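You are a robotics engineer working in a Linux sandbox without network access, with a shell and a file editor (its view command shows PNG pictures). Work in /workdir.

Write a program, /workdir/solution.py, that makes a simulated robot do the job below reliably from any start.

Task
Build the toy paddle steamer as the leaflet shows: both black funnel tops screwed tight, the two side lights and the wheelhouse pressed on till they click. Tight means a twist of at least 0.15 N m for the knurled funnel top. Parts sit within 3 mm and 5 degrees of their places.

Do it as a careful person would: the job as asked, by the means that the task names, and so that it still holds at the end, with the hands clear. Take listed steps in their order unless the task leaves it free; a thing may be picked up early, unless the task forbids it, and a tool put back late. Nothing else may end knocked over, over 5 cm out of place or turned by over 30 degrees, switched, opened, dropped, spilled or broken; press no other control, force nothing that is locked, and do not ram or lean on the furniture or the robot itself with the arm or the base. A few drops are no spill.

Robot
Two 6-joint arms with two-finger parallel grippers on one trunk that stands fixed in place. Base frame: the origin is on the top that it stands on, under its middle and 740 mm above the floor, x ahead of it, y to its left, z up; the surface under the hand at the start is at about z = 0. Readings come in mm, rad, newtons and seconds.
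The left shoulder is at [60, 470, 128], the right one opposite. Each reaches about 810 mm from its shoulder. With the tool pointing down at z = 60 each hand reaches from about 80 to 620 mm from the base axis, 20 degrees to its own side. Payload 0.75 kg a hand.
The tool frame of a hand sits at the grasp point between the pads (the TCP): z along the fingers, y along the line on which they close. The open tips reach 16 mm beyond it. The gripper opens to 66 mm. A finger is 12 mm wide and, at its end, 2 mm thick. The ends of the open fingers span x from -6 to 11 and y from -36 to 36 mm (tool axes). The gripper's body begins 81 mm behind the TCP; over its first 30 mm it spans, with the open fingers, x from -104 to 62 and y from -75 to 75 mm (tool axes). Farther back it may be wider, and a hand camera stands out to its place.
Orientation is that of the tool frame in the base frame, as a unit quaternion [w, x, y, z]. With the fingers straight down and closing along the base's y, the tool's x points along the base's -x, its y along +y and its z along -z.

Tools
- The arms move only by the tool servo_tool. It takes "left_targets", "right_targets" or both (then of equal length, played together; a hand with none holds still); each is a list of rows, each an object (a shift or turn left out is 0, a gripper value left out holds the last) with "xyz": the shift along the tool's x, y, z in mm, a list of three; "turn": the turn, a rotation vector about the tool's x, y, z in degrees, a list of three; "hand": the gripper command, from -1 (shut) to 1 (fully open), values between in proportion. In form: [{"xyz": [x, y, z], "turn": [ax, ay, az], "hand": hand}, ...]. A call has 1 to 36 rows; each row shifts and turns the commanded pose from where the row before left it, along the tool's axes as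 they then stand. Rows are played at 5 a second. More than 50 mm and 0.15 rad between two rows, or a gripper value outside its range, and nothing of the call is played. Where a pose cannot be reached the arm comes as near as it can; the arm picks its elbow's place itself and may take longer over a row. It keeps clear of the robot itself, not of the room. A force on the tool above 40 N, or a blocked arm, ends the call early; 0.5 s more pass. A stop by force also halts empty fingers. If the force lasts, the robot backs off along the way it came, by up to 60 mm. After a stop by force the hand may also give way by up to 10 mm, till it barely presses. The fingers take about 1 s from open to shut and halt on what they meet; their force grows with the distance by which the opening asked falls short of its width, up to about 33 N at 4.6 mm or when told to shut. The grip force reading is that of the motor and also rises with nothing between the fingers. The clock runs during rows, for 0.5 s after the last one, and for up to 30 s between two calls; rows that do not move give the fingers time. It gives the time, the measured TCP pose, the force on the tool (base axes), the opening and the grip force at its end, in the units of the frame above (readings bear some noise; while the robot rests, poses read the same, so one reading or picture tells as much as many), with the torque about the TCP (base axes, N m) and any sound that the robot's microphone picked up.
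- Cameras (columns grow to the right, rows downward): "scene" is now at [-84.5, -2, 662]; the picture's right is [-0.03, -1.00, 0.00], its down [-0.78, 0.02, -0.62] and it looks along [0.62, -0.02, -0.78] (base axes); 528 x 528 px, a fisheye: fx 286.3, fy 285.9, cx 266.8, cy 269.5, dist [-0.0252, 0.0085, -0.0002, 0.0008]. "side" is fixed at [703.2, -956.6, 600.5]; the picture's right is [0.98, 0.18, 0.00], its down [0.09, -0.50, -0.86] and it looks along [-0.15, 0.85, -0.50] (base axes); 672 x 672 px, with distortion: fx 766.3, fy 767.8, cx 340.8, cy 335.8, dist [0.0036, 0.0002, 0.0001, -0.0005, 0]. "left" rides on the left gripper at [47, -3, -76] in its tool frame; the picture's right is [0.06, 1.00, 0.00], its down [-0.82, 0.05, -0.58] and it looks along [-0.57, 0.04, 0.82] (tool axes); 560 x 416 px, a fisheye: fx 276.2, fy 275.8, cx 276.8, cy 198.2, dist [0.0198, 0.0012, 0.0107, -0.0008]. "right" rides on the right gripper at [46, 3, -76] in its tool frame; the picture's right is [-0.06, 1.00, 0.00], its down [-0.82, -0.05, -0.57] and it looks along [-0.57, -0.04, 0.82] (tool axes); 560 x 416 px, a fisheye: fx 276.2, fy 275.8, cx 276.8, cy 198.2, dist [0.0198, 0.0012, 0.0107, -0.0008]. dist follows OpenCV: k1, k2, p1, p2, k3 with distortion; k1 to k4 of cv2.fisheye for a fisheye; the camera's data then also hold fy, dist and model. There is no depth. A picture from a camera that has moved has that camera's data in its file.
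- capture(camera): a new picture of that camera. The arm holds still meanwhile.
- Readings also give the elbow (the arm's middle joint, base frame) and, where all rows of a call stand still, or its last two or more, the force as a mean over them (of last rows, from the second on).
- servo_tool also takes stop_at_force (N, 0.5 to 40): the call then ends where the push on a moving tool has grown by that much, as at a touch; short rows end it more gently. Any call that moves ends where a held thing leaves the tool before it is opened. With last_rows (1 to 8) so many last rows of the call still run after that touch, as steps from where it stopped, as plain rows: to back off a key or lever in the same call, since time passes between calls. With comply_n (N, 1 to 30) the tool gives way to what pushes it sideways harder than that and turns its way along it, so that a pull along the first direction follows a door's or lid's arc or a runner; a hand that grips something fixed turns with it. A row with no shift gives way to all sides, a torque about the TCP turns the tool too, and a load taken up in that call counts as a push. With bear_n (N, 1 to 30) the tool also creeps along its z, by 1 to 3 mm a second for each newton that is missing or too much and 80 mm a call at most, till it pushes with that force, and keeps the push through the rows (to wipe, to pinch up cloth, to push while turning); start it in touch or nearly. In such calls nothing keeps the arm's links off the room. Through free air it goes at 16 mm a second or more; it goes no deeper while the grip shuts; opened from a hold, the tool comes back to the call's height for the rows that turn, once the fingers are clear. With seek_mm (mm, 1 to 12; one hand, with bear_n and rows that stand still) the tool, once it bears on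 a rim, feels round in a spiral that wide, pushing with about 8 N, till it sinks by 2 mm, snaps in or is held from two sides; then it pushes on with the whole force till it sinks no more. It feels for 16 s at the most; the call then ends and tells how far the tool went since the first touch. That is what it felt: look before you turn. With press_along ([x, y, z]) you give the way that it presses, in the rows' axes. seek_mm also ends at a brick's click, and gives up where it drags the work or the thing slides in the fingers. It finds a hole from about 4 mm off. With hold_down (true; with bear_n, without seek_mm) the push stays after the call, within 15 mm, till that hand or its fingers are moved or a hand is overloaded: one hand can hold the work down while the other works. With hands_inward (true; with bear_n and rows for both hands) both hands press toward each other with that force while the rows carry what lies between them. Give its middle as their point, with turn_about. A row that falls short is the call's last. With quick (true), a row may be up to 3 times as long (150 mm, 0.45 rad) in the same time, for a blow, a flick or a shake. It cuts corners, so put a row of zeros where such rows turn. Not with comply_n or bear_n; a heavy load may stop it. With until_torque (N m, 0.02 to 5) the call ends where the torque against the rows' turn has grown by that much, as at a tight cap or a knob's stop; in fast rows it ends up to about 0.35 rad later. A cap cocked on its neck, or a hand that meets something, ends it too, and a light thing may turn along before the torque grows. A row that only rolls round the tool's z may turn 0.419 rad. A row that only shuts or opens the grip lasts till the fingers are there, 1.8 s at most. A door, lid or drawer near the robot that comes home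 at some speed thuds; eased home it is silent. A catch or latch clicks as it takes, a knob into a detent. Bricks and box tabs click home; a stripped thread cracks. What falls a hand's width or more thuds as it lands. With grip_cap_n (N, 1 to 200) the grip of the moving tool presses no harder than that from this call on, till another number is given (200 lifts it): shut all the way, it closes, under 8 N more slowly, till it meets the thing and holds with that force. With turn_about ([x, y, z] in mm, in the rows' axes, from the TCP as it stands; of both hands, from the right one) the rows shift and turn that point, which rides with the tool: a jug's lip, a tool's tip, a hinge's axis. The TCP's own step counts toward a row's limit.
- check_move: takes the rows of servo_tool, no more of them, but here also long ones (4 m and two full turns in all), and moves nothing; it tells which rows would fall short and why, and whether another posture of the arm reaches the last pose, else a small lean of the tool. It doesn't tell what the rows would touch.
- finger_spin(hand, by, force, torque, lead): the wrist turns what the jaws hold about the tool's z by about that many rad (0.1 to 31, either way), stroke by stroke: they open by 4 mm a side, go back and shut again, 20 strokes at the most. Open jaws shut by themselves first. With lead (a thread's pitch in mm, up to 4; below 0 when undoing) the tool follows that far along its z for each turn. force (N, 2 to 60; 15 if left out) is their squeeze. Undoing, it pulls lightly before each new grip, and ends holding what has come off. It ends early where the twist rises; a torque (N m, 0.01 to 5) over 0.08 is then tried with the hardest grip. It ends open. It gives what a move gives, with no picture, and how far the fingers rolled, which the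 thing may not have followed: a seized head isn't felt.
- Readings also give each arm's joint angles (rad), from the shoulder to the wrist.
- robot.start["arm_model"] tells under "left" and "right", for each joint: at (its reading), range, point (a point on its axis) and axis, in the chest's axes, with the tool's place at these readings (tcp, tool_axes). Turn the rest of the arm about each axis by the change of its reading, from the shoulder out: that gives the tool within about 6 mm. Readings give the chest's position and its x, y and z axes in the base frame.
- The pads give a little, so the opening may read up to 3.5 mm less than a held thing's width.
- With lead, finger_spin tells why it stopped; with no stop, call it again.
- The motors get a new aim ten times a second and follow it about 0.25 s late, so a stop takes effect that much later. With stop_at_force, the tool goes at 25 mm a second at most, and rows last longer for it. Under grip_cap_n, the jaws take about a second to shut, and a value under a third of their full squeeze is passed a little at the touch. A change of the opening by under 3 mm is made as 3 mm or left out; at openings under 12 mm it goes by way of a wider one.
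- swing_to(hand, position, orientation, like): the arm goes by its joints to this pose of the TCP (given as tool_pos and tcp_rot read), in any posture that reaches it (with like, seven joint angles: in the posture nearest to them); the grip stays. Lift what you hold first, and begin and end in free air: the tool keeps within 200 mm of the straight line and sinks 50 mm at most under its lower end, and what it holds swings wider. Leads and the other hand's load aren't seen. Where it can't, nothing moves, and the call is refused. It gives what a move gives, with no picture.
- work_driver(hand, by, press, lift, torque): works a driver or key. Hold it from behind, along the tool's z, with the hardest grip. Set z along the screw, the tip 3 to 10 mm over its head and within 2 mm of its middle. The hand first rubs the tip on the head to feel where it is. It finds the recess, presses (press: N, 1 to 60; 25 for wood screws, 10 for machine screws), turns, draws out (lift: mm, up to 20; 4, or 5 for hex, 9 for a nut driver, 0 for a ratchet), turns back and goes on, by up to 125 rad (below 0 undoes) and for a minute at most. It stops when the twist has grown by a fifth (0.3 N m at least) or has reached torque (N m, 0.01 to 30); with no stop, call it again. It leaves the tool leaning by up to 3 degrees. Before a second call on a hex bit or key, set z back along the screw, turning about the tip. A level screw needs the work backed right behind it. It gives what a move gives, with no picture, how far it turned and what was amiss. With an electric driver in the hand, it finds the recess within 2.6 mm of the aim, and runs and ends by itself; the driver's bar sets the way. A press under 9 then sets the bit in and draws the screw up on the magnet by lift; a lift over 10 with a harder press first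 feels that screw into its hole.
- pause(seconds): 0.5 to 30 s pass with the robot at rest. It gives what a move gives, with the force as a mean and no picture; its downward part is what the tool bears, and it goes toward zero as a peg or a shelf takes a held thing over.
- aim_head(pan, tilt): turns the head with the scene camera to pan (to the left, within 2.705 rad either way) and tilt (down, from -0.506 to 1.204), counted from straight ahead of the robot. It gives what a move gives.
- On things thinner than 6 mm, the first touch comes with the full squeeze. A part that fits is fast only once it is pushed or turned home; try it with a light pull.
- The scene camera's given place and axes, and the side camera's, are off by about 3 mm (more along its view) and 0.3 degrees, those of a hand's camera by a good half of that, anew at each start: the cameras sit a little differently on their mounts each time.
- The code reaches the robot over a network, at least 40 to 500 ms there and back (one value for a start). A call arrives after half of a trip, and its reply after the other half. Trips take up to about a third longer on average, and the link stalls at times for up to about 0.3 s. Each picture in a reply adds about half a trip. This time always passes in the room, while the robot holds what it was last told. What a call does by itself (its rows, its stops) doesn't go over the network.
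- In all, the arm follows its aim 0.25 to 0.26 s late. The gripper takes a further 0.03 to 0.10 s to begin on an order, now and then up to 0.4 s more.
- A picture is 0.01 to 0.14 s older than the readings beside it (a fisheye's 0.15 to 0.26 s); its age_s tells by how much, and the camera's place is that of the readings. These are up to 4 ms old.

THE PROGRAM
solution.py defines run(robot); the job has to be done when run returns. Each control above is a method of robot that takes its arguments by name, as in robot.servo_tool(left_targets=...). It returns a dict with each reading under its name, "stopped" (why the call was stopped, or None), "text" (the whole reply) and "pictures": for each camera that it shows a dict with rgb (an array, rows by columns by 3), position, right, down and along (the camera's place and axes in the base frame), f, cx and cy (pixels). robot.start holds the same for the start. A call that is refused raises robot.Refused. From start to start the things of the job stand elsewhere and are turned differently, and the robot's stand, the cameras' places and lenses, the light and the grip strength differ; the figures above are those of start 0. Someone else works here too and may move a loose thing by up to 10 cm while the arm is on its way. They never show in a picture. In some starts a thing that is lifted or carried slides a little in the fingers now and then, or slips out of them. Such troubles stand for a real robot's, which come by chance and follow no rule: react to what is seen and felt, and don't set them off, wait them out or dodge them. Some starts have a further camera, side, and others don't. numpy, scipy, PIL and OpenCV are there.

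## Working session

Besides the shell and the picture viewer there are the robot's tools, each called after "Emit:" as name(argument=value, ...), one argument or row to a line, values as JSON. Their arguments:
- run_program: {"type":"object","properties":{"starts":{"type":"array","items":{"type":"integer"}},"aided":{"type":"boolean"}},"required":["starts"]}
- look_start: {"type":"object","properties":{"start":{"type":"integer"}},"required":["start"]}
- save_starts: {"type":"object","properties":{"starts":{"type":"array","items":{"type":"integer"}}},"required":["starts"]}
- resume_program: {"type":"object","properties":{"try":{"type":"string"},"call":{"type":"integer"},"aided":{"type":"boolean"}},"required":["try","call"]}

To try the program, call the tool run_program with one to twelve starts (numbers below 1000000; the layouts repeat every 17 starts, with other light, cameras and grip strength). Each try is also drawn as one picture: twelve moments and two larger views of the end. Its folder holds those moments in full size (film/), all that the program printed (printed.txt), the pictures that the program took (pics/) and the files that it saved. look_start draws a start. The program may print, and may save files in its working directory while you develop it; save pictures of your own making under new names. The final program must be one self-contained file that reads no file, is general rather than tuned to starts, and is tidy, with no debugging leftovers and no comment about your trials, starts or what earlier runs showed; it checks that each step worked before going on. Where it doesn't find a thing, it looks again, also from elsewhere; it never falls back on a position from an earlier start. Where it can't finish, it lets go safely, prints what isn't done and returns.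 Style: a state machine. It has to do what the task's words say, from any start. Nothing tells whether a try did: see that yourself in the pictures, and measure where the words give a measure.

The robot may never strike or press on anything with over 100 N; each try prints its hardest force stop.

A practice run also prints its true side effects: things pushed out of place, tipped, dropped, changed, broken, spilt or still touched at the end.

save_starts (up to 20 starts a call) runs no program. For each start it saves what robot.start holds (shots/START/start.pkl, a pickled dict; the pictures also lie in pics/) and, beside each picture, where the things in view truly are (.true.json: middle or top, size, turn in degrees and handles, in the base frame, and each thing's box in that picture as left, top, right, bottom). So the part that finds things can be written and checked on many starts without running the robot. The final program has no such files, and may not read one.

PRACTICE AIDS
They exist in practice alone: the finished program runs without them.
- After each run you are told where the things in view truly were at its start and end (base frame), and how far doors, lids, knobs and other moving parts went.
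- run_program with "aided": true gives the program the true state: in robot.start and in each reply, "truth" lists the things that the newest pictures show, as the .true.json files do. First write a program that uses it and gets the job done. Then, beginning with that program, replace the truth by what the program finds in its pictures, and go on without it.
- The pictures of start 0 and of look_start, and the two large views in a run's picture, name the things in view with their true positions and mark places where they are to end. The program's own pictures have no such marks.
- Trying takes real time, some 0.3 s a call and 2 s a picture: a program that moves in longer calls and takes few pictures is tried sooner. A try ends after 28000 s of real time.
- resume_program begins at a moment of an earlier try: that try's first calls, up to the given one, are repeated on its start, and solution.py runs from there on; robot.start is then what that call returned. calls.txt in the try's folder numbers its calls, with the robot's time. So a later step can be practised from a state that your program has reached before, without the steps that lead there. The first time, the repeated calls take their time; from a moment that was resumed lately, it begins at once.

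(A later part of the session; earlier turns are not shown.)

```bash
cd /workdir; cat src/f_belief.py src/g_arm.py src/i_world.py
```

```text
# ---------------------------------------------------------------------------
# Belief: one Kalman filter over the arms' errors, the cameras and all things
# ---------------------------------------------------------------------------

class Belief:
    """The joint uncertainty of all frames; each frame keeps its own best guess."""

    def __init__(self):
        self.frames = []
        self.cov = np.zeros((0, 0))

    def enrol(self, frame):
        self.frames.append(frame)
        self.cov = np.pad(self.cov, (0, 6))
        return slice(len(self.cov) - 6, len(self.cov))

    def relative(self, thing, camera):
        """How the errors move a thing, about its own origin, in a camera's axes."""
        about = twist_map(thing.pose()[:3, 3], camera.pose()[:3, :3])
        return np.linalg.solve(about, thing.slope() - camera.slope())

    def learn(self, slope, noise, weight, pull):
        """Takes in a measurement of slope @ errors, given as information matrix and vector.

        A large correction leaves a little doubt behind, as the slopes hold only nearby.
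        """
        shared = self.cov @ slope.T
        gain = shared @ np.linalg.inv(np.eye(len(slope)) + weight @ (slope @ shared + noise))
        self.cov -= gain @ weight @ shared.T
        self.cov = (self.cov + self.cov.T) / 2
        change = gain @ pull
        self.cov += np.diag((0.06 * change) ** 2)
        for frame in self.frames:
            frame.nudge(change[frame.span])


class Frame:
    """An uncertain pose, relative to a parent frame or to the robot's base."""

    def __init__(self, belief, parent=None, local=np.eye(4), sigma=0.0):
        self.belief, self.span = belief, belief.enrol(self)
        self.put(parent, local, sigma)

    def put(self, parent, local, sigma, axes=np.eye(3)):
        self.parent, self.local = parent, local
        self.belief.cov[self.span] = self.belief.cov[:, self.span] = 0
        self.loosen(sigma, axes)

    def loosen(self, sigma, axes=np.eye(3)):
        root = twist_map(np.zeros(3), axes) * sigma
        self.belief.cov[self.span, self.span] += root @ root.T

    def pose(self):
        return self.local if self.parent is None else self.parent.pose() @ self.local

    def rides_on(self, other):
        return self.parent is not None and (self.parent is other or self.parent.rides_on(other))

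    def slope(self):
        """How the errors move this frame, as a twist about the base origin."""
        above = np.eye(4) if self.parent is None else self.parent.pose()
        slope = np.zeros((6, len(self.belief.cov))) if self.parent is None else self.parent.slope()
        slope[:, self.span] = self.own_slope(above)
        return slope

    def own_slope(self, above):
        return twist_map(apply(above, self.local[:3, 3]), above[:3, :3])

    def nudge(self, change):
        self.local = nudged(self.local, change)


class Thing(Frame):
    def __init__(self, belief, name, kind):
        super().__init__(belief)
        self.name, self.kind = name, kind
        self.found, self.trust = False, 0.0

    def placed(self):
        return self.kind.shape, self.pose()


def sigmas(shift, angle):
    return np.r_[np.broadcast_to(shift, 3), np.broadcast_to(angle, 3)].astype(float)


# ---------------------------------------------------------------------------
# The arms: kinematics, bulk, and what is known of their errors
# ---------------------------------------------------------------------------

UPPER_ARM, FOREARM, HAND = np.array([59.5, 0, 300]), 300.0, 199.8
LOWEST = np.array([-2.2, -1.7, 0.45, -2.9, 0.3, -2.9])
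HIGHEST = np.array([2.2, 1.17, 2.9, 2.9, 2.08, 2.9])
STIFFNESS = np.array([43, 265, 227, 10.4, 90, 10.4]) * 1000
WANDER = sigmas(0.5, 0.0018)
FULL_OPENING = 66.0


def chain(q):
    """The frames of the six joints and of the tool, from the shoulder."""
    frames, T = [], np.eye(4)
    links = [(0, 0, 0), (0, 0, 0), UPPER_ARM, (0, 0, FOREARM), (0, 0, 0), (0, 0, 0)]
    for joint, (axis, link) in enumerate(zip((2, 1, 1, 2, 1, 2), links)):
        T = T @ pose(link) @ turn(axis, q[..., joint])
        frames.append(T)
    return frames + [T @ pose((0, 0, HAND))]


def joint_twists(frames):
    """Each joint's motion as a twist about the origin, one column for each."""
    axes = np.array([T[:3, axis] for T, axis in zip(frames, (2, 1, 1, 2, 1, 2))])
    return np.hstack([np.cross([T[:3, 3] for T in frames[:6]], axes), axes]).T


def solve(T):
    """Joint angles for tool poses given from the shoulder; the elbow is straight where they are too far."""
    wrist = T[..., :3, 3] - HAND * T[..., :3, 2]
    upper, crook = norm(UPPER_ARM), np.arctan2(UPPER_ARM[0], UPPER_ARM[2])
    bend = np.arccos(np.clip(((wrist ** 2).sum(-1) - upper ** 2 - FOREARM ** 2) / (2 * upper * FOREARM), -1, 1))
    swivel = heading(wrist)
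    shoulder = (np.arctan2(np.hypot(wrist[..., 0], wrist[..., 1]), wrist[..., 2]) - crook
                - np.arctan2(FOREARM * np.sin(bend), upper + FOREARM * np.cos(bend)))
    M = turn(1, -shoulder - bend - crook) @ turn(2, -swivel) @ T
    return np.stack([swivel, shoulder, bend + crook, np.arctan2(M[..., 1, 2], M[..., 0, 2]),
                     np.arccos(np.clip(M[..., 2, 2], -1, 1)), np.arctan2(M[..., 2, 1], -M[..., 2, 0])], -1)


# A finger's sections: (z, least x, most x, inner y, outer y), with y counted from the opening.
FINGER = np.array([(16, -1.6, 8.6, 0, 0.1), (-14, -12.7, 14.2, 3.1, 14.5), (-40, -22.3, 19.1, 5.7, 27),
                   (-46, -27.5, 27, 6.6, 28.5), (-81, -22, 25, 8, 28.5)])
HAND_BOXES = [((-25, 22), (-75, 75), (-108, -81)), ((-38, 18), (-30, 30), (-170, -87)),
              ((-22, 22), (-32, 32), (-222, -170)), ((-114, -61), (-23, 23), (-139, -93)),
              ((-65, -35), (-12, 12), (-135, -112)), ((42, 62), (-10, 10), (-94, -74)),
              ((20, 50), (-10, 10), (-110, -88))]


def finger_blocks(side, opening, tip_paint, margin):
    corners = [[(x, side * (y + opening / 2), row[0]) for x in row[1:3] for y in row[3:]] for row in FINGER]
    return [Block(corners[0] + corners[1], tip_paint, margin=margin, spacing=1),
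            Block(corners[1] + corners[2], UNSEEN, margin=margin, spacing=20),
            Block(corners[2] + corners[3] + corners[4], UNSEEN, margin=2 * margin, spacing=20)]


def hand_balls():
    """Balls (x, y, z, radius, side) that cover the hand; a side of +1 or -1 moves with that finger."""
    balls = []
    for z in (15.4, 11, 5, -2, -10, -19, -29, -40, -52, -68):
        low, high, inner, outer = (np.interp(-z, -FINGER[:, 0], FINGER[:, k]) for k in range(1, 5))
        radius = max(1, (outer - inner) / 2)
        for x in np.linspace(low + radius, high - radius, 2 if z > 6 else 3):
            balls += [(x, side * (inner + radius), z - max(0, z + radius - 16), radius, side) for side in (-1, 1)]
    for spans in HAND_BOXES:
        half = min(14, *((high - low) / 2 for low, high in spans))
        steps = [np.linspace(low + half, high - half, int((high - low) / (1.7 * half) + 0.3)) for low, high in spans]
        balls += [(*centre, 1.2 * half, 0) for centre in zip(*grid(*steps))]
    return np.array(balls)


BALLS = hand_balls()
PALM = Shape(*(box(*spans, UNSEEN, spacing=30) for spans in HAND_BOXES))
FINGERS = {side: Shape(*finger_blocks(side, 0, UNSEEN, 0.6)) for side in (-1, 1)}
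OPEN_FINGERS = Shape(*finger_blocks(-1, FULL_OPENING, BLACK, 0), *finger_blocks(1, FULL_OPENING, BLACK, 0))
LINK = Shape(rod(36, -30, 320, UNSEEN, spacing=30))
LINK_BALLS = np.outer(np.linspace(50, 300, 6), UP)
UPPER_LINK = turn(1, np.arctan2(UPPER_ARM[0], UPPER_ARM[2]))


def hand_centres(opening):
    """The balls' centres in the tool's frame, for one opening or for many."""
    return BALLS[:, :3] + np.multiply.outer(opening, np.outer(BALLS[:, 4], [0, 0.5, 0]))


class Joints(Frame):
    """The tool's pose from the shoulder: joint angles as read, plus unknown offsets."""

    def __init__(self, belief, base):
        super().__init__(belief, base, sigma=np.array([0.025, 0.025, 0.03, 0.05, 0.05, 0.05]))
        self.read, self.offset = np.zeros(6), np.zeros(6)

    def own_slope(self, above):
        return joint_twists([above @ T for T in chain(self.read + self.offset)])

    def nudge(self, change):
        self.offset = self.offset + change
        self.local = chain(self.read + self.offset)[6]


class Arm:
    """Where an arm, its tool and its camera truly are; angles are counted as the motors read them."""

    def __init__(self, belief, name, start):
        self.name, self.side = name, 1 if name == "left" else -1
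        self.shoulder = pose((60, 470 * self.side, 128))
        self.base = Frame(belief, None, self.shoulder, sigmas(5, 0.01))
        self.joints = Joints(belief, self.base)
        self.tool = Frame(belief, self.joints, sigma=WANDER)
        mount = inverse(self.read_pose(start)) @ camera_pose(start["pictures"][name])
        self.camera = Frame(belief, self.tool, mount, sigmas(2, 0.005))
        self.mount = mount
        self.held, self.calibrated = None, False
        self.note(start)

    def read_pose(self, reply):
        w, x, y, z = reply[self.name + "_tcp_rot"]
        return pose(reply[self.name + "_tool_pos"], Rotation.from_quat([x, y, z, w]).as_matrix())

    def note(self, reply):
        self.width, self.readings = reply[self.name + "_width"], reply[self.name + "_joint angles"]
        self.note_pose(self.read_pose(reply))

    def note_pose(self, read_pose):
        """Takes a new reading; what the arm's model misses is forgotten as the posture changes."""
        q = solve(inverse(self.shoulder) @ read_pose)
        kept = np.exp(-(norm(q - self.joints.read) / 0.5) ** 1.3)
        self.joints.read = q
        self.joints.nudge(0)
        tool, cov = self.tool, self.tool.belief.cov
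        tool.local = nudged(np.eye(4), kept * difference(tool.local, np.eye(4)))
        cov[tool.span] *= kept
        cov[:, tool.span] *= kept
        tool.loosen(WANDER * np.sqrt(1 - kept ** 2))

    @property
    def q(self):
        return self.joints.read

    def angles(self, T):
        """The readings at which the tool truly has these poses."""
        return solve(inverse(self.base.local) @ T @ inverse(self.tool.local)) - self.joints.offset

    def frames(self, q):
        """The true frames of the upper arm, the forearm and the tool at these readings."""
        frames = chain(q + self.joints.offset)
        return [self.base.local @ T for T in (frames[1] @ UPPER_LINK, frames[2], frames[6] @ self.tool.local)]

    def reaches(self, q):
        return ((q > LOWEST) & (q < HIGHEST)).all(-1) & (q[..., 2] + self.joints.offset[2] > 0.4)

    def placed(self):
        upper, fore, tool = self.frames(self.q)
        return [(LINK, upper), (LINK, fore), (PALM, tool)] + [
            (shape, tool @ pose((0, side * self.width / 2, 0))) for side, shape in FINGERS.items()]


# ---------------------------------------------------------------------------
# The world as the robot knows it
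# ---------------------------------------------------------------------------

class World:
    def __init__(self, start):
        self.belief = Belief()
        self.arms = [Arm(self.belief, name, start) for name in ("left", "right")]
        self.head = Frame(self.belief, sigma=sigmas(3.5, 0.006))
        self.things = {name: Thing(self.belief, name, kind) for name, kind in THINGS.items()}
        self.hull = self.things["hull"]
        self.gains = {}

    def other(self, arm):
        return self.arms[self.arms[0] is arm]

    def known(self, *left_out):
        return [thing for thing in self.things.values()
                if thing.found and thing not in left_out and (self.hull.found or not thing.rides_on(self.hull))]

    def family(self, thing):
        """A thing and all that rides on it."""
        return [thing] + [other for other in self.things.values() if other.found and other.rides_on(thing)]

    def body(self, thing):
        return [(member.kind.shape, inverse(thing.pose()) @ member.pose()) for member in self.family(thing)]

    def placed(self, *left_out):
        return [thing.placed() for thing in self.known(*left_out)]

    def seat(self, step):
        """Where a step's part belongs, even if the part that carries it is not on the boat yet."""
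        base = self.things[step.base]
        if base is self.hull or base.rides_on(self.hull):
            return base.pose() @ step.seat
        return self.seat(next(earlier for earlier in STEPS if earlier.part == step.base)) @ step.seat

    def likely_place(self, thing):
        """Where a thing was last, or else the middle of the tray for things of its size."""
        if thing.pose()[:3, 3].any():
            return np.r_[apply(thing.pose(), thing.kind.shape.centre)[:2], 15]
        tray = self.things["big tray" if thing.kind.large or thing.kind in (BOILER, WHEEL) else "small tray"]
        return np.r_[tray.pose()[:2, 3], 15] if tray.found and thing is not self.hull else np.array([500.0, 0, 15])

    def arm_shapes(self):
        return [pair for arm in self.arms for pair in arm.placed()]

    def floor(self, place):
        """The height of the table, tray or boat on which something at this place would lie."""
        below = [thing.placed() for thing in self.known()
                 if thing.kind in (SMALL_TRAY, BIG_TRAY, HULL) or thing.rides_on(self.hull)]
        rays = unit(np.array([(x, y, -1000.0) for x in (-7, 0, 7) for y in (-7, 0, 7)]))
        return np.median(1000 - np.minimum(Hits(below, np.r_[place[:2], 1000], rays).depth, 1000))

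    def view(self, name, data):
        """Takes in a picture from the head's camera or a hand's."""
        picture = Picture(data)
        arm = next((arm for arm in self.arms if arm.name == name), None)
        if arm:
            arm.note_pose(picture.read_pose @ inverse(arm.mount))
            camera = arm.camera
        else:
            camera = self.head
            camera.put(None, picture.read_pose, sigmas(3.5, 0.006))
        gain, weight = self.gains.get(name, (np.ones(3), 0))
        new_gain, new_weight = picture.cast(camera.pose(), gain)
        self.gains[name] = gain + (new_gain - gain) * new_weight / (weight + new_weight), min(weight + new_weight, 8)
        picture.balance(self.gains[name][0])
        view = View(self, camera, picture)
        if arm and not arm.calibrated and arm.width > FULL_OPENING - 0.5:
            view.calibrate(arm)
        return view
```

```bash
cd /workdir; cat src/h_see.py
```

```text
# ---------------------------------------------------------------------------
# Seeing: fitting the things' shapes to a picture
# ---------------------------------------------------------------------------

ROUGH_SHAPES = [kind.shape for kind in FURNITURE]
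FEWEST_EDGES = 12


class Fit:
    """The pose near a guess at which a shape best fits a picture.

    The body lists that shape and what rides on it, each with its pose on the first.
    Twists are about the shape's origin, in the camera's axes; cov says how far to search.
    """

    def __init__(self, picture, camera, body, guess, others, cov, prior=None):
        self.picture, self.camera, self.body, self.others = picture, camera, body, others
        self.guess = inverse(camera) @ guess
        self.twist, self.score, self.count = np.zeros(6), 0.0, 0
        self.outline = self.trace(2.5)
        blur = self.blur(self.outline, cov) if len(self.outline) >= FEWEST_EDGES else 0
        if blur > 1.5:
            self.search(cov)
            self.outline = self.trace(2.5)
        if len(self.outline) >= FEWEST_EDGES:
            self.refine(cov if prior is None else prior, min(blur, self.size() / 4))

    def pose(self):
        return self.camera @ nudged(self.guess, self.twist)

    def trace(self, spacing):
        placed = [(shape, self.pose() @ T) for shape, T in self.body]
        return Outline(self.picture, self.camera, placed + self.others, spacing)

    def size(self):
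        return np.sqrt(self.outline.pixels.var(0).sum())

    def slopes(self, outline):
        slopes = outline.slopes()
        return np.hstack([slopes, np.cross(outline.seen_at - self.guess[:3, 3] - self.twist[:3], slopes)])

    def blur(self, outline, cov):
        """How many pixels the edges may be off."""
        slopes = self.slopes(outline)
        return np.sqrt(np.percentile(((slopes @ cov) * slopes).sum(1), 80))

    def search(self, cov):
        """Narrows a cloud of poses down to those that have the right paints beside the edges."""
        random = np.random.default_rng(0)
        size = self.size()
        outline = self.trace(size / 6) if size > 20 else self.outline
        weight, mean = np.linalg.inv(cov), np.zeros(6)
        for _ in range(9 if len(outline) else 0):
            blur = self.blur(outline, cov)
            if blur < 0.9:
                break
            count = int(np.clip(100 + 900 * blur / size, 150, 900))
            twists = mean + random.standard_normal((count, 6)) @ np.linalg.cholesky(cov).T
            pixels = self.picture.project(apply(nudged(self.guess, twists), outline.points))
            side = max(1.8, min(0.6 * blur, 0.25 * size, 9))
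            score = outline.agreement(pixels, side).mean(1) - 0.002 * ((twists @ weight) * twists).sum(1)
            best = twists[np.argsort(score)[-14:]]
            mean, cov = best.mean(0), np.cov(best.T) + 0.06 * cov
        self.twist = mean

    def refine(self, cov, blur):
        """Draws the outline onto the picture's edges, allowing for a shape that looks a little fat or thin."""
        prior = np.pad(np.linalg.inv(cov), (0, 1))
        prior[6, 6] = 0.3 ** -2
        state = np.r_[self.twist, 0]
        for reach in [reach for reach in (10, 7, 5) if reach < blur] + [4, 3, 2, 2]:
            outline = self.outline
            offsets, sure = outline.measure(reach)
            slopes = np.c_[self.slopes(outline), outline.own[0] * 1.0 - outline.own[1]]
            wanted = offsets + slopes[:, :6] @ state[:6]
            for _ in range(2):
                misfit = wanted - slopes @ state
                weighted = slopes.T * sure / (1 + (misfit / (0.45 * reach)) ** 2) ** 2 / max(0.7, reach / 5) ** 2
                weight, pull = weighted @ slopes, weighted @ wanted
                state = np.linalg.solve(weight + prior, pull)
            self.twist = state[:6]
            outline.move(nudged(self.guess, self.twist))
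        self.misfit, self.sure = wanted - slopes @ state, sure
        self.score, self.count = float(np.mean(sure * np.exp(-0.5 * self.misfit ** 2))), len(outline)
        fat = weight[:6, 6] / (weight[6, 6] + prior[6, 6])
        self.weight, self.pull = weight[:6, :6] - np.outer(fat, weight[6, :6]), pull[:6] - fat * pull[6]

    @property
    def good(self):
        return self.score > (0.27 if self.body[0][0] in ROUGH_SHAPES else 0.36) + 2.5 / max(self.count, 1)


class View:
    """A picture, the frame of the camera that took it, and what can be learnt from the two."""

    def __init__(self, world, camera, picture):
        self.world, self.camera, self.picture = world, camera, picture
        self.fits = {}
        u, v = np.meshgrid(np.arange(2, picture.width, 4), np.arange(2, picture.height, 4))
        pixels, eye = np.c_[u.ravel(), v.ravel()], camera.pose()
        hits = Hits(world.arm_shapes(), eye[:3, 3], picture.rays(pixels) @ eye[:3, :3].T)
        covered = ((hits.body >= 0) | ~picture.inside(pixels, 3)).reshape(u.shape)
        self.covered = cv2.resize(cv2.dilate(np.uint8(covered), np.ones((3, 3), np.uint8)),
                                  (picture.width, picture.height), interpolation=cv2.INTER_NEAREST)

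    def around(self, thing):
        """All that may hide a thing or lie behind it."""
        return self.world.placed(*self.world.family(thing)) + self.world.arm_shapes()

    def size(self, thing):
        """Roughly how many pixels across a thing shows; 0 if it is out of view."""
        points = apply(inverse(self.camera.pose()) @ thing.pose(), thing.kind.probes)
        pixels = self.picture.project(points)
        pixels = pixels[self.picture.inside(pixels)]
        return np.sqrt(pixels.var(0).sum()) if len(pixels) > 3 else 0

    def learn(self, frame, body, others, rough, cov=None):
        """Fits a body that rides on the frame, and learns from it if the fit is good."""
        belief = self.world.belief
        slope = belief.relative(frame, self.camera)
        rough += norm(frame.pose()[:3, 3] - self.camera.pose()[:3, 3]) / 2000
        noise = np.diag(sigmas(rough, rough / max(body[0][0].radius, 40)) ** 2)
        prior = slope @ belief.cov @ slope.T + noise
        fit = Fit(self.picture, self.camera.pose(), body, frame.pose(), others,
                  2 * prior if cov is None else cov, prior)
        if fit.good:
            belief.learn(slope, noise, fit.weight, fit.pull)
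        return fit

    def follow(self, thing, cov=None):
        self.fits[thing] = self.learn(thing, self.world.body(thing), self.around(thing), thing.kind.rough, cov)
        if self.near(self.fits[thing]):
            thing.trust += 0.5 * (self.fits[thing].score - thing.trust)
        return self.fits[thing].good

    def calibrate(self, arm):
        """Finds how the camera sits on its mount, from the open fingers."""
        arm.calibrated = self.learn(arm.tool, [(OPEN_FINGERS, np.eye(4))], [], 0.1).good

    def follow_all(self, things):
        sizes = {thing: self.size(thing) for thing in things if thing.found}
        for thing in sorted(sizes, key=lambda thing: (thing.kind in FURNITURE, -sizes[thing])):
            if sizes[thing] > 7:
                self.follow(thing)

    def take_stock(self, arm):
        """Follows what is known, gives up on what is plainly gone, and looks for what is missing."""
        things = [thing for thing in self.world.things.values() if thing.kind not in (EASEL, BIN)]
        known = [thing for thing in self.world.known() if thing in things]
        self.follow_all(known)
        if self.lost():
            arm.tool.loosen(sigmas(4, 0.02))
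            self.follow_all([thing for thing in known if not self.saw(thing)])
        for thing in known:
            if self.missed(thing) and thing.parent is None and thing.kind not in FURNITURE:
                thing.loosen(resting_sigmas(thing.kind, thing.pose(), 4) / (1, 1, 1, 1, 1, 3))
                thing.found = self.follow(thing) or not self.gone(thing)
                if thing is self.world.hull and not self.saw(thing):
                    self.hunt(thing)
        if not all(thing.found for thing in things):
            self.discover([thing for thing in things if not thing.found or thing.parent is None and thing.trust < 0.68
                           and thing.kind not in FURNITURE + (HULL,)])

    def lost(self):
        """Whether most of what should show is missed, so that the camera is not where it is believed to be."""
        things = [thing for thing in self.fits if thing.kind not in FURNITURE]
        return sum(map(self.missed, things)) > max(1, sum(map(self.saw, things)))

    @staticmethod
    def near(fit):
        """Whether a fit was made from near, and not at the picture's blurred rim."""
        return fit.count > 30 and norm(fit.guess[:3, 3]) < min(380, 1.5 * fit.guess[2, 3])

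    def gone(self, thing):
        """Whether a thing's place is in plain view, without the thing."""
        return self.fits[thing].score < 0.22 and self.near(self.fits[thing])

    def reconsider(self, thing):
        """Turns a thing end for end, or the mast's flag round, if it fits the picture better that way."""
        T, kind = thing.pose(), thing.kind
        if kind.round and abs(T[2, 2]) > 0.5 or kind in (WHEEL, FUNNEL):
            return False
        if kind is MAST:
            rivals = T @ SPINS[2::2]
        else:
            pivots = [apply(T, kind.shape.centre)] + [T[:3, 3]] * kind.large
            rivals = [pose(p, rot(np.pi * (UP if kind.round else T[:3, 2]))) @ pose(-p) @ T for p in pivots]
        best = max((self.try_pose(thing, rival, 1.5) for rival in rivals), key=lambda fit: fit.score)
        better = best.good and best.score > self.try_pose(thing, T, 1.5).score + 0.04
        if better:
            self.adopt(thing, best.pose())
        return better

    def hunt(self, thing):
        """Looks all round its last place for a large thing that may have been pushed or turned."""
        T = thing.pose()
        for reach, turns in ((0, (0, -0.25, 0.25, -0.5, 0.5)), (45, (0, -0.4, 0.4)), (90, (0, -0.4, 0.4))):
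            places = np.unique((reach * turn(2, np.arange(8) * np.pi / 4)[:, :3, 0]).round(), axis=0)
            fits = [self.try_pose(thing, nudged(T, np.r_[place, 0, 0, yaw]), 20) for place in places for yaw in turns]
            best = max(fits, key=lambda fit: fit.score * (fit.count > 80))
            if best.count > 80 and best.score > 0.5:
                self.adopt(thing, station_poses(station(best.pose())))
                return

    def saw(self, thing):
        return thing in self.fits and self.fits[thing].good

    def missed(self, thing):
        """Whether a thing should have shown well, but is not where it is believed to be."""
        return thing in self.fits and self.fits[thing].count > 30 and not self.fits[thing].good

    def blobs(self, paint):
        """Patches of a paint that nothing known accounts for, the largest first.

        Each comes as its pixel count, some of its rays, and whether it is in whole view.
        """
        mask = np.uint8(paint_matches(self.picture.rgb, [paint])[paint] > 0.5)
        mask = cv2.morphologyEx(mask, cv2.MORPH_OPEN, np.ones((2, 2), np.uint8))
        if paint == TEAL:
            mask = cv2.morphologyEx(mask, cv2.MORPH_CLOSE, np.ones((15, 15), np.uint8))
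        _, labels, stats, _ = cv2.connectedComponentsWithStats(mask)
        for label in np.argsort(-stats[1:, 4])[:25] + 1:
            v, u = np.nonzero(labels == label)
            if len(u) < 12:
                break
            sample = np.random.default_rng(0).choice(len(u), min(len(u), 150), replace=False)
            pixels = np.c_[u, v][sample]
            camera = self.camera.pose()
            rays = self.picture.rays(pixels) @ camera[:3, :3].T
            hits = Hits(self.world.placed() + self.world.arm_shapes(), camera[:3, 3], rays)
            known = np.isin(hits.paint, (paint, UNSEEN, HOLE, PALE, STEEL)) | ~self.picture.inside(pixels, 0)
            if known.mean() < 0.6 and rays[~known, 2].max() < -0.25:
                yield len(u) * (1 - known.mean()), rays[~known], not self.covered[v, u].any()

    def guesses(self, kind, paint, count, rays):
        """Poses in which a kind of thing would make such a patch."""
        eye = self.camera.pose()[:3, 3]
        x, z, usual_area = kind.patches[paint]
        for rest in kind.rests:
            height, floor = apply(rest, (x, 0, z))[2], 0
            for _ in range(3):
                points = eye + rays * ((floor + height - eye[2]) / rays[:, 2:])
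                middle = points.mean(0)
                floor = self.world.floor(middle)
            area = count * (norm(middle - eye) / self.picture.focal[0]) ** 2
            if not (0.25 < area / usual_area < 2.4 and on_table(middle)):
                continue
            if kind in FURNITURE:
                near = points[points[:, 0] < np.percentile(points[:, 0], 50)]
                yield pose((middle[0] - x, middle[1], 0))
                yield pose(((points.min(0) + points.max(0)) / 2 - (x, 0, 0)) * (1, 1, 0))
                yield pose((near[:, 0].min() - kind.shape.low[0], near[:, 1].mean(), 0))
                continue
            along = heading(np.linalg.svd(points - middle, full_matrices=False)[2][0])
            turns = 1 if kind.round and abs(rest[2, 2]) > 0.5 else 2 if kind.large else 8
            for yaw in along + np.arange(turns) * 2 * np.pi / turns:
                T = turn(2, yaw) @ rest
                yield pose(middle - apply(T, (x, 0, z))) @ T

    def try_pose(self, thing, T, shift):
        """Fits a thing that lies somewhere near a pose."""
        to_camera = twist_map(np.zeros(3), self.camera.pose()[:3, :3].T)
        root = to_camera * resting_sigmas(thing.kind, T, shift)
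        return Fit(self.picture, self.camera.pose(), self.world.body(thing), T, self.around(thing), root @ root.T)

    def adopt(self, thing, T):
        """Takes a thing to rest at about this pose, and fits it there."""
        thing.put(None, T, resting_sigmas(thing.kind, T, 50))
        root = twist_map(np.zeros(3), self.camera.pose()[:3, :3].T) * sigmas(0.3, 0.003)
        thing.found = self.follow(thing, root @ root.T)

    def discover(self, things):
        """Looks for things that are missing or in doubt, the large ones first.

        A part that is not in whole view is too easily mistaken, and is only marked for another look.
        """
        for large in (True, False):
            for paint in PAINTS:
                wanted = [thing for thing in things if paint in thing.kind.patches and thing.kind.large == large]
                for count, rays, whole in self.blobs(paint) if wanted else ():
                    kinds = {thing.kind: thing for thing in sorted(wanted[::-1], key=lambda thing: -thing.found * thing.trust)
                             if whole and thing.kind not in FURNITURE + (HULL,) or not thing.found}
                    fits = [(self.try_pose(thing, T, 2 + 0.1 * kind.shape.radius), thing)
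                            for kind, thing in kinds.items() for T in self.guesses(kind, paint, count, rays)]
                    fit, thing = max([(fit, thing) for fit, thing in fits if self.convincing(fit, thing, rays)],
                                     key=lambda pair: pair[0].score, default=(None, None))
                    if fit is None or thing.found and fit.score < thing.trust + 0.1:
                        continue
                    if thing.kind in FURNITURE or whole and norm(fit.guess[:3, 3]) < 330 + 4 * thing.kind.shape.radius:
                        self.adopt(thing, fit.pose())
                        thing.trust = fit.score
                    elif not thing.found:
                        thing.put(None, fit.pose(), 0)

    def convincing(self, fit, thing, rays):
        """Whether a fit is good, covers the patch, and leaves the thing outside all others."""
        T = fit.pose()
        covered = (Hits([(thing.kind.shape, T)], fit.camera[:3, 3], rays).body == 0).mean()
        if thing.kind in FURNITURE or not fit.good or covered < 0.7:
            return thing.kind in FURNITURE and fit.good and covered > 0.55
        room = gaps(self.world.placed(thing), apply(T, thing.kind.probes), 0).min()
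        least = 0.68 if thing.kind is TOP else 0.42 + 4 / fit.count
        return room > -4 and (thing.kind.large or fit.score > least)


def station(T):
    """The x, y and heading of a pose."""
    return np.r_[T[:2, 3], heading(T[:3, 0])]


def station_poses(stations):
    return pose(stations * (1, 1, 0)) @ turn(2, stations[..., 2])


def resting_sigmas(kind, T, shift):
    """How far a thing that rests on a floor may be from a guess."""
    yaw = 0.001 if kind.round and abs(T[2, 2]) > 0.7 else 0.12 if kind.large else 0.3
    if kind in (DECK, ROOF):
        return sigmas((shift, shift, 5), (0.06, 0.06, yaw))
    if kind.round:
        return sigmas((shift, shift, 0.6), (0.02, 0.02, yaw))
    return sigmas((shift, shift, 0.3), (0.003, 0.003, yaw))
```

```bash
cd /workdir; cat src/j_plan.py src/k_harbour.py
```

```text
# ---------------------------------------------------------------------------
# Planning: postures, paths, grips and places to set things down
# ---------------------------------------------------------------------------

HAND_RADII = BALLS[:, 3] + np.interp(-BALLS[:, 2], (-5, 80), (0, 4))
BODY_RADII = np.r_[HAND_RADII, np.full(2 * len(LINK_BALLS), 44.0)]
PARKED = solve(pose((300, 0, 110)) @ DOWN)
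LIFT, DRAW_IN = np.array([0, -1, 0, 0, 1, 0]), np.array([0, -1, 1, 0, 0, 0])
ASCENTS, DETOURS = (0, 35, 70, 110, 160), np.array([(0, 0), (0.15, 0), (0, 0.35), (0.2, 0.5), (0.4, 0.8)])
HOVER, SPARE_TO_TAKE, SPARE_TO_LEAVE = 45.0, 14.0, 9.0
WORST_COST, RESTAGING_COST = 9.0, 3.5


def opened(width, spare):
    return np.minimum(width + spare, FULL_OPENING)


def awkwardness(arm, q):
    """How little the arm likes these postures; infinite where it cannot take them."""
    lean = np.arccos(np.clip(-chain(q + arm.joints.offset)[6][..., 2, 2], -1, 1))
    cost = ((np.maximum(0.8 - q[..., 2], 0) / 0.25) ** 2 + (q[..., 3] / 1.3) ** 2 + (q[..., 5] / 3) ** 2
            + (np.maximum(0.7 - q[..., 4], 0) / 0.3) ** 2 + (np.maximum(q[..., 4] - 1.9, 0) / 0.15) ** 2
            + (np.maximum(np.abs(q[..., 5]) - 2.6, 0) / 0.2) ** 2 + (lean / 0.75) ** 2)
    return np.where(arm.reaches(q), cost, np.inf)


def crowding(gap):
    """The cost of the gaps that the balls of a hand leave; infinite where they touch."""
    return np.where(gap.min(-1) > 0.8, np.minimum(0.25 * np.exp(-np.maximum(gap, 0) / 2.5).sum(-1), 4), np.inf)


def densely(corners, spacing=7.0):
    """Postures along straight lines between the corners, about so many mm apart."""
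    legs = [np.linspace(a, b, 2 + int(norm((b - a) * (600, 600, 400, 250, 250, 120)) / spacing))[1:]
            for a, b in zip(corners, corners[1:])]
    return np.vstack([corners[0]] + legs)


def ascent(arm, q, height):
    """Postures that raise the tool straight up, and lean it outward where the arm would not reach."""
    T = arm.frames(q)[2]
    axis = unit(np.cross(T[:3, 3] - arm.shoulder[:3, 3], UP))
    heights, leans = np.meshgrid(np.linspace(0, height, 1 + int(np.ceil(height / 15))), np.arange(0, 1, 0.02), indexing="ij")
    options = arm.angles(nudged(T, np.concatenate([heights[..., None] * UP, leans[..., None] * axis], -1)))
    able = options[..., 2] > min(0.7, q[2]) - 0.01
    postures = options[np.arange(len(options)), able.argmax(1)]
    return np.vstack([q, postures[arm.reaches(postures) & able.any(1)]])


class Carry:
    """How to take a thing, and where to set it down on the way if it cannot go straight to its seat."""

    def __init__(self, arm, thing, costs, onward, stop=None):
        total = costs + onward
        same, number = np.unravel_index(total.argmin(), total.shape)
        self.arm, self.thing, self.stop, self.cost = arm, thing, stop, total.min()
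        self.grip, self.width = thing.kind.same[same] @ thing.kind.grips[number], thing.kind.widths[number]


class Planner:
    def __init__(self, world):
        self.world = world

    def balls(self, arm, q, opening):
        upper, fore, tool = arm.frames(q)
        return np.concatenate([apply(tool, hand_centres(opening)), apply(upper, LINK_BALLS), apply(fore, LINK_BALLS)], -2)

    def gaps(self, centres, radii, placed, most=12.0):
        return np.minimum(gaps(placed, centres, radii, most), centres[..., 2] - radii)

    def rate(self, arm, stages, opening, placed):
        """The cost of each of many moves that lead the tool through the stages."""
        q = arm.angles(np.array(stages))
        cost = awkwardness(arm, q).max(0)
        opening = np.broadcast_to(opening, cost.shape)
        able = cost < WORST_COST
        centres = self.balls(arm, q[:, able], opening[able])
        cost[able] += crowding(self.gaps(centres, BODY_RADII, placed).min(0))
        return np.where(able, cost, np.inf)

    def rate_visits(self, arm, thing, tools, opening, rise):
        """The cost of backing off from each tool pose, and of rising from it."""
        stages = [tools, backed(tools, 20), backed(tools, HOVER), raised(tools, rise / 2), raised(tools, rise)]
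        return self.rate(arm, stages, opening, self.world.placed(thing))

    def grip_costs(self, arm, thing, T, spare, rise):
        """The costs of a thing's grips when it is at a pose, for each of its poses that look the same."""
        kind = thing.kind
        opening = opened(kind.widths, spare)
        own = gaps([(kind.shape, np.eye(4))], apply(kind.grips, hand_centres(opening)), HAND_RADII)
        tools = (T @ kind.same)[:, None] @ kind.grips
        return self.rate_visits(arm, thing, tools, opening, rise) + np.where(own.min(1) > 1, kind.dislikes / 2, np.inf)

    def rise(self, thing):
        """How far a thing has to be lifted to be clear of whatever it lies in."""
        heights = np.arange(0, 150, 5.0)
        points = apply(raised(thing.pose(), heights), thing.kind.probes)
        near = gaps(self.world.placed(thing), points, 0).min(1) < 9
        return max(25.0, heights[near].max(initial=0) + 5)

    def seat_costs(self, arm, step):
        """The least cost of seating a step's part, for each of its grips."""
        thing, seat = self.world.things[step.part], self.world.seat(step)
        costs = np.min([self.grip_costs(arm, thing, raised(seat, drop), SPARE_TO_LEAVE, step.slide + 12 - drop).min(0)
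                        + drop / 8 for drop in {0, step.drop / 2, step.drop}], 0)
        return np.where((thing.kind.grips[:, 2, 2] < -0.999) | (step.fastening != SCREWED), costs, np.inf)

    def stops(self, thing):
        """Poses in which a thing could be set down for a new grip: near either arm, and between them."""
        x, y = grid(np.arange(250, 620, 20), np.arange(-700, 701, 20))
        reach = np.array([np.hypot(x - arm.shoulder[0, 3], y - arm.shoulder[1, 3]) for arm in self.world.arms])
        way = np.hypot(x - thing.pose()[0, 3], y - thing.pose()[1, 3])
        found = []
        for rest in thing.kind.rests:
            for yaw in [0] if thing.kind.round and rest[2, 2] > 0.5 else rad(np.arange(0, 360, 45)):
                poses = pose(np.c_[x, y, 0 * x]) @ turn(2, yaw) @ rest
                probes = thing.kind.probes[::1 + len(thing.kind.probes) // 25]
                room = gaps(self.world.placed(thing), apply(poses, probes), 0, 60.0).min(1)
                for unhandy in (*np.abs(reach - 400), reach.max(0)):
                    cost = np.where(room > 20, 0.3 * unhandy + 0.05 * way - room, np.inf)
                    found += [poses[cost.argmin()]] * bool(cost.min() < np.inf)
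        return found

    def carry(self, step):
        """The first leg of the cheapest way to bring a step's part to its seat; None if there is none."""
        arms, thing = self.world.arms, self.world.things[step.part]
        here = [self.grip_costs(arm, thing, thing.pose(), SPARE_TO_TAKE, self.rise(thing)) for arm in arms]
        seat = np.array([self.seat_costs(arm, step) for arm in arms])
        options = [Carry(arm, thing, here[n], seat[n]) for n, arm in enumerate(arms)]
        if min(option.cost for option in options) > RESTAGING_COST + 1 and seat.min() < np.inf and thing.kind != MAST:
            stops = self.stops(thing)
            there = np.array([[self.grip_costs(arm, thing, stop, SPARE_TO_TAKE, 25).min(0) + (stop[2, 2] < 0.5) / 2
                               for arm in arms] for stop in stops])
            onward = (there + seat).min((1, 2))
            onward = np.minimum(onward, ((there[:, None] + there).min((2, 3)) + onward).min(1) + RESTAGING_COST)
            options += [Carry(arm, thing, here[n], there[k, n] + onward[k] + RESTAGING_COST, stop)
                        for k, stop in enumerate(stops) for n, arm in enumerate(arms)]
        best = min(options, key=lambda option: option.cost)
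        return best if best.cost < np.inf else None

    def placing(self, arm, goals, rise):
        """Of poses for the held thing and their costs, the one that suits the hand best; None if none does."""
        thing = arm.held
        poses = np.array([T @ same for T, _ in goals for same in thing.kind.same])
        costs = self.rate_visits(arm, thing, poses @ inverse(thing.local), opened(arm.width, SPARE_TO_LEAVE), rise)
        costs += np.repeat([cost for _, cost in goals], len(thing.kind.same))
        return poses[costs.argmin()] if costs.min() < np.inf else None

    def viewpoint(self, point, distance, tried=(), arms=None):
        """An arm and a tool pose for a clear look at a point, unlike the camera places already tried."""
        best = np.inf, None, None
        placed = self.world.placed()
        for arm in arms or self.world.arms:
            swing, lean, far = grid(rad(np.arange(-60, 61, 20)), rad(np.arange(0, 56, 9)), distance * np.array([1, 1.3]))
            azimuth = heading(point - arm.shoulder[:3, 3]) + swing
            tools = backed(pose(point) @ turn(2, azimuth) @ turn(1, -lean) @ DOWN, far)
            q = arm.angles(tools)
            eyes = (tools @ arm.camera.local)[:, :3, 3]
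            cost = awkwardness(arm, q) + far / distance
            cost += np.where(self.gaps(self.balls(arm, q, FULL_OPENING), BODY_RADII, placed, 25.0).min(1) > 20, 0, np.inf)
            for eye in tried:
                cost += 4 * np.exp(-(np.linalg.norm(eyes - eye, axis=1) / 70) ** 2)
            for k in np.flatnonzero(cost < np.inf):
                sight = point - eyes[k]
                cost[k] += 3 * (Hits(placed, eyes[k], unit(sight)[None]).depth[0] < norm(sight) - 40)
            if cost.min() < best[0]:
                best = cost.min(), arm, tools[cost.argmin()]
        return best[1:]

    def path(self, arm, goal, opening):
        """Postures, one for each row, that take an arm and its load to a goal; slow where it is tight."""
        world = self.world
        load = [arm.held] if arm.held else []
        placed = world.placed(*load) + world.other(arm).placed()
        floor = 40 if world.things["mast"].found else 100
        radii = np.r_[BODY_RADII, np.full(sum(len(thing.kind.probes) for thing in load), 2.0)]
        lowest = np.where(radii > 40, 0, radii + floor)
        best = -np.inf, None
        for up, down, detour in sorted(zip(*grid(ASCENTS, ASCENTS, range(len(DETOURS)))), key=lambda k: np.dot(k, (1, 1, 60))):
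            up, down = (densely(ascent(arm, q, height)) for q, height in ((arm.q, up), (goal, down)))
            aside = np.clip(np.array([up[-1], down[-1]]) + DETOURS[detour] @ [LIFT, DRAW_IN], LOWEST - 0.05, HIGHEST)
            q = np.vstack([up, densely([up[-1], *aside, down[-1]]), down[::-1]])
            tools = arm.frames(q)[2]
            centres = np.concatenate([self.balls(arm, q, opening)]
                                     + [apply(tools @ thing.local, thing.kind.probes) for thing in load], 1)
            clear = gaps(placed, centres, radii, 60.0).min(1)
            gap = np.minimum(clear, (centres[..., 2] - lowest).min(1))
            steps = np.linalg.norm(np.diff(centres, axis=0), axis=2).max(1)
            way = np.r_[0, np.cumsum(steps)]
            needed = np.minimum(18, np.minimum(gap[0] + 0.15 * way, gap[-1] + 0.15 * (way[-1] - way)) - 2.5)
            upright = np.r_[:len(up), -len(down):0]
            needed[upright] = np.minimum(needed[upright], 4)
            margin = (gap - needed).min()
            if margin > best[0] and clear.min() > min(3, clear[0], clear[-1]) - 2.5:
                best = margin, q, tools, steps / (9 + 0.6 * np.maximum(gap[1:], 0))
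            if best[0] >= 0:
                break
        if best[0] < -12:
            return None
        _, q, tools, rows = best
        turns = np.linalg.norm(rotvec(tools[1:, :3, :3] @ np.swapaxes(tools[:-1, :3, :3], 1, 2)), axis=1)
        clock = np.r_[0, np.cumsum(np.maximum(rows, turns / 0.125) + 1e-6)]
        ticks = np.linspace(0, clock[-1], 2 + int(clock[-1]))[1:]
        return np.array([np.interp(ticks, clock, angles) for angles in q.T]).T


# ---------------------------------------------------------------------------
# Where the hull should lie for the arms to work on it, and how to move it there
# ---------------------------------------------------------------------------

STATION_SPACING = np.array([12, 12, rad(6)])
MOVING_COST, TOWING_HEIGHT = 2.5, 16.0


def footprint():
    half = np.array([(-153, 0), (-153, 24), (-143, 42), (-88, 50), (80, 50), (117, 43), (140, 33), (165, 16), (175, 0)])
    side = np.vstack([np.linspace(a, b, 2 + int(norm(b - a) / 14)) for a, b in zip(half, half[1:])])
    return np.pad(np.unique(mirrored(side), axis=0), ((0, 0), (0, 1)))


FOOTPRINT = footprint()


class Harbour:
    """The free table round the hull."""

    def __init__(self, world):
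        self.world = world
        self.now = station(world.hull.pose())
        xs, ys = np.arange(0, 900, 3), np.arange(-750, 751, 3)
        points = np.stack(grid(xs, ys, (3, 16, 30)), -1).reshape(len(xs), len(ys), 3, 3)
        self.free = gaps(world.placed(*world.family(world.hull)), points.astype(float), 0).min(2)

    def room(self, stations):
        cells = np.rint((apply(station_poses(stations), FOOTPRINT)[..., :2] + (0, 750)) / 3).astype(int)
        cells = np.clip(cells, 0, np.subtract(self.free.shape, 1))
        return self.free[cells[..., 0], cells[..., 1]].min(-1)

    def step_costs(self, stations, step):
        """About how hard a step is with the hull at each station, by how far the hand would have to lean."""
        world, thing = self.world, self.world.things[step.part]
        pinch = (thing.kind.grips[thing.kind.dislikes.argmin()] @ pose((PAD_MIDDLE, 0, 13)))[:3, 3]
        entry = apply(inverse(world.hull.pose()) @ raised(world.seat(step), max(step.slide + 12, HOVER)), pinch)
        points = apply(station_poses(stations), entry[None])[:, 0]
        upright_reach = np.sqrt(588 ** 2 - (entry[2] + 85) ** 2) - 15 * (step.fastening == SCREWED)
        costs = []
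        for arm in world.arms:
            out = points - arm.shoulder[:3, 3]
            beyond = np.maximum(np.hypot(out[:, 0], out[:, 1]) - upright_reach, 0)
            share = np.abs(np.cos(heading(out) - stations[:, 2])) if thing.kind.large else 1
            cost = (beyond / 5) ** 2 if step.fastening == SCREWED else (beyond / (10 + 85 * share)) ** 2
            foreign = thing.found and thing.pose()[1, 3] * arm.side < 0
            costs.append(cost + foreign * RESTAGING_COST * (10 if thing.kind is MAST else 2))
        return np.min(costs, 0)

    def costs(self, stations, steps):
        """The steps of the present stage count in full, the next one most."""
        stage = HULL_STEPS if steps[0] in HULL_STEPS else TOPSIDE_STEPS
        costs = [self.step_costs(stations, step) for step in steps]
        return 0.3 * costs[0] + sum(np.minimum(cost, 14) if step in stage else 0.15 * np.minimum(cost, 6)
                                    for step, cost in zip(steps, costs))

    def course(self, steps):
        """Hull poses that lead to a much better station for the steps; None if there is none."""
        if self.costs(self.now[None], steps)[0] < MOVING_COST:
            return None
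        spans = [np.arange(round((low - at) / spacing), round((high - at) / spacing) + 1) for at, spacing, low, high
                 in zip(self.now, STATION_SPACING, (min(230, self.now[0]), min(-360, self.now[1])),
                        (max(620, self.now[0]), max(360, self.now[1])))]
        cells = np.stack(grid(*spans, np.arange(60)), -1)
        stations = self.now + cells * STATION_SPACING
        room = np.concatenate([self.room(part) for part in np.array_split(stations, 20)])
        start = np.abs(cells).sum(1).argmin()
        passable = room > min(4, room[start] - 1)
        numbers = np.where(passable, np.arange(len(cells)), -1).reshape(len(spans[0]), len(spans[1]), 60)
        numbers = np.pad(numbers, ((1, 1), (1, 1), (0, 0)), constant_values=-1)
        toll = 1 + (np.maximum(16 - room, 0) / 4) ** 2
        edges = []
        for move in np.stack(grid(*[(-1, 0, 1)] * 3), -1)[:13]:
            others = np.roll(numbers, move, (0, 1, 2))
            a, b = (v[(numbers >= 0) & (others >= 0)] for v in (numbers, others))
            edges.append((norm(move * STATION_SPACING * (1, 1, 150)) * (toll[a] + toll[b]) / 2, a, b))
        lengths, a, b = map(np.concatenate, zip(*edges))
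        graph = coo_matrix((lengths, (a, b)), shape=(len(cells), len(cells)))
        ways, before = dijkstra(graph, directed=False, indices=start, return_predecessors=True)
        ends = np.flatnonzero(ways < np.inf)
        costs = self.costs(stations[ends], steps) + ways[ends] / 500 + MOVING_COST * (ends != start)
        route = [ends[costs.argmin()]]
        while route[-1] != start:
            route.append(before[route[-1]])
        if len(route) == 1:
            return None
        course = stations[route[::-1]]
        course[:, 2] = np.unwrap(course[:, 2])
        for _ in range(6):
            smooth = (course[:-2] + 2 * course[1:-1] + course[2:]) / 4
            better = self.room(smooth) >= np.minimum(self.room(course[1:-1]), 12)
            course[1:-1][better] = smooth[better]
        return station_poses(course)

    def towing(self, planner, course):
        """The grip that can follow the course farthest, and the part of the course that it follows."""
        world = self.world
        thing, others = world.hull, world.placed(*world.family(world.hull))
        best = np.inf, None, None
        for arm in world.arms:
            costs = planner.grip_costs(arm, thing, thing.pose(), SPARE_TO_TAKE, 25)[0]
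            able = np.flatnonzero(costs < np.inf)
            tools = course[:, None] @ thing.kind.grips[able]
            along = planner.rate(arm, [tools, raised(tools, TOWING_HEIGHT)], opened(thing.kind.widths[able], SPARE_TO_LEAVE), others)
            leaving = awkwardness(arm, arm.angles(backed(tools, HOVER)))
            left = np.arange(len(course))[::-1, None]
            totals = np.maximum(np.maximum.accumulate(along), leaving) + 0.4 * left + 3 * (left > 0)
            totals[:2] = np.inf
            onward = np.full(len(costs), np.inf)
            onward[able] = totals.min(0)
            carry = Carry(arm, thing, costs[None], onward)
            if carry.cost < best[0]:
                best = carry.cost, carry, course[:1 + totals[:, (costs + onward)[able].argmin()].argmin()]
        return best[1:]
```

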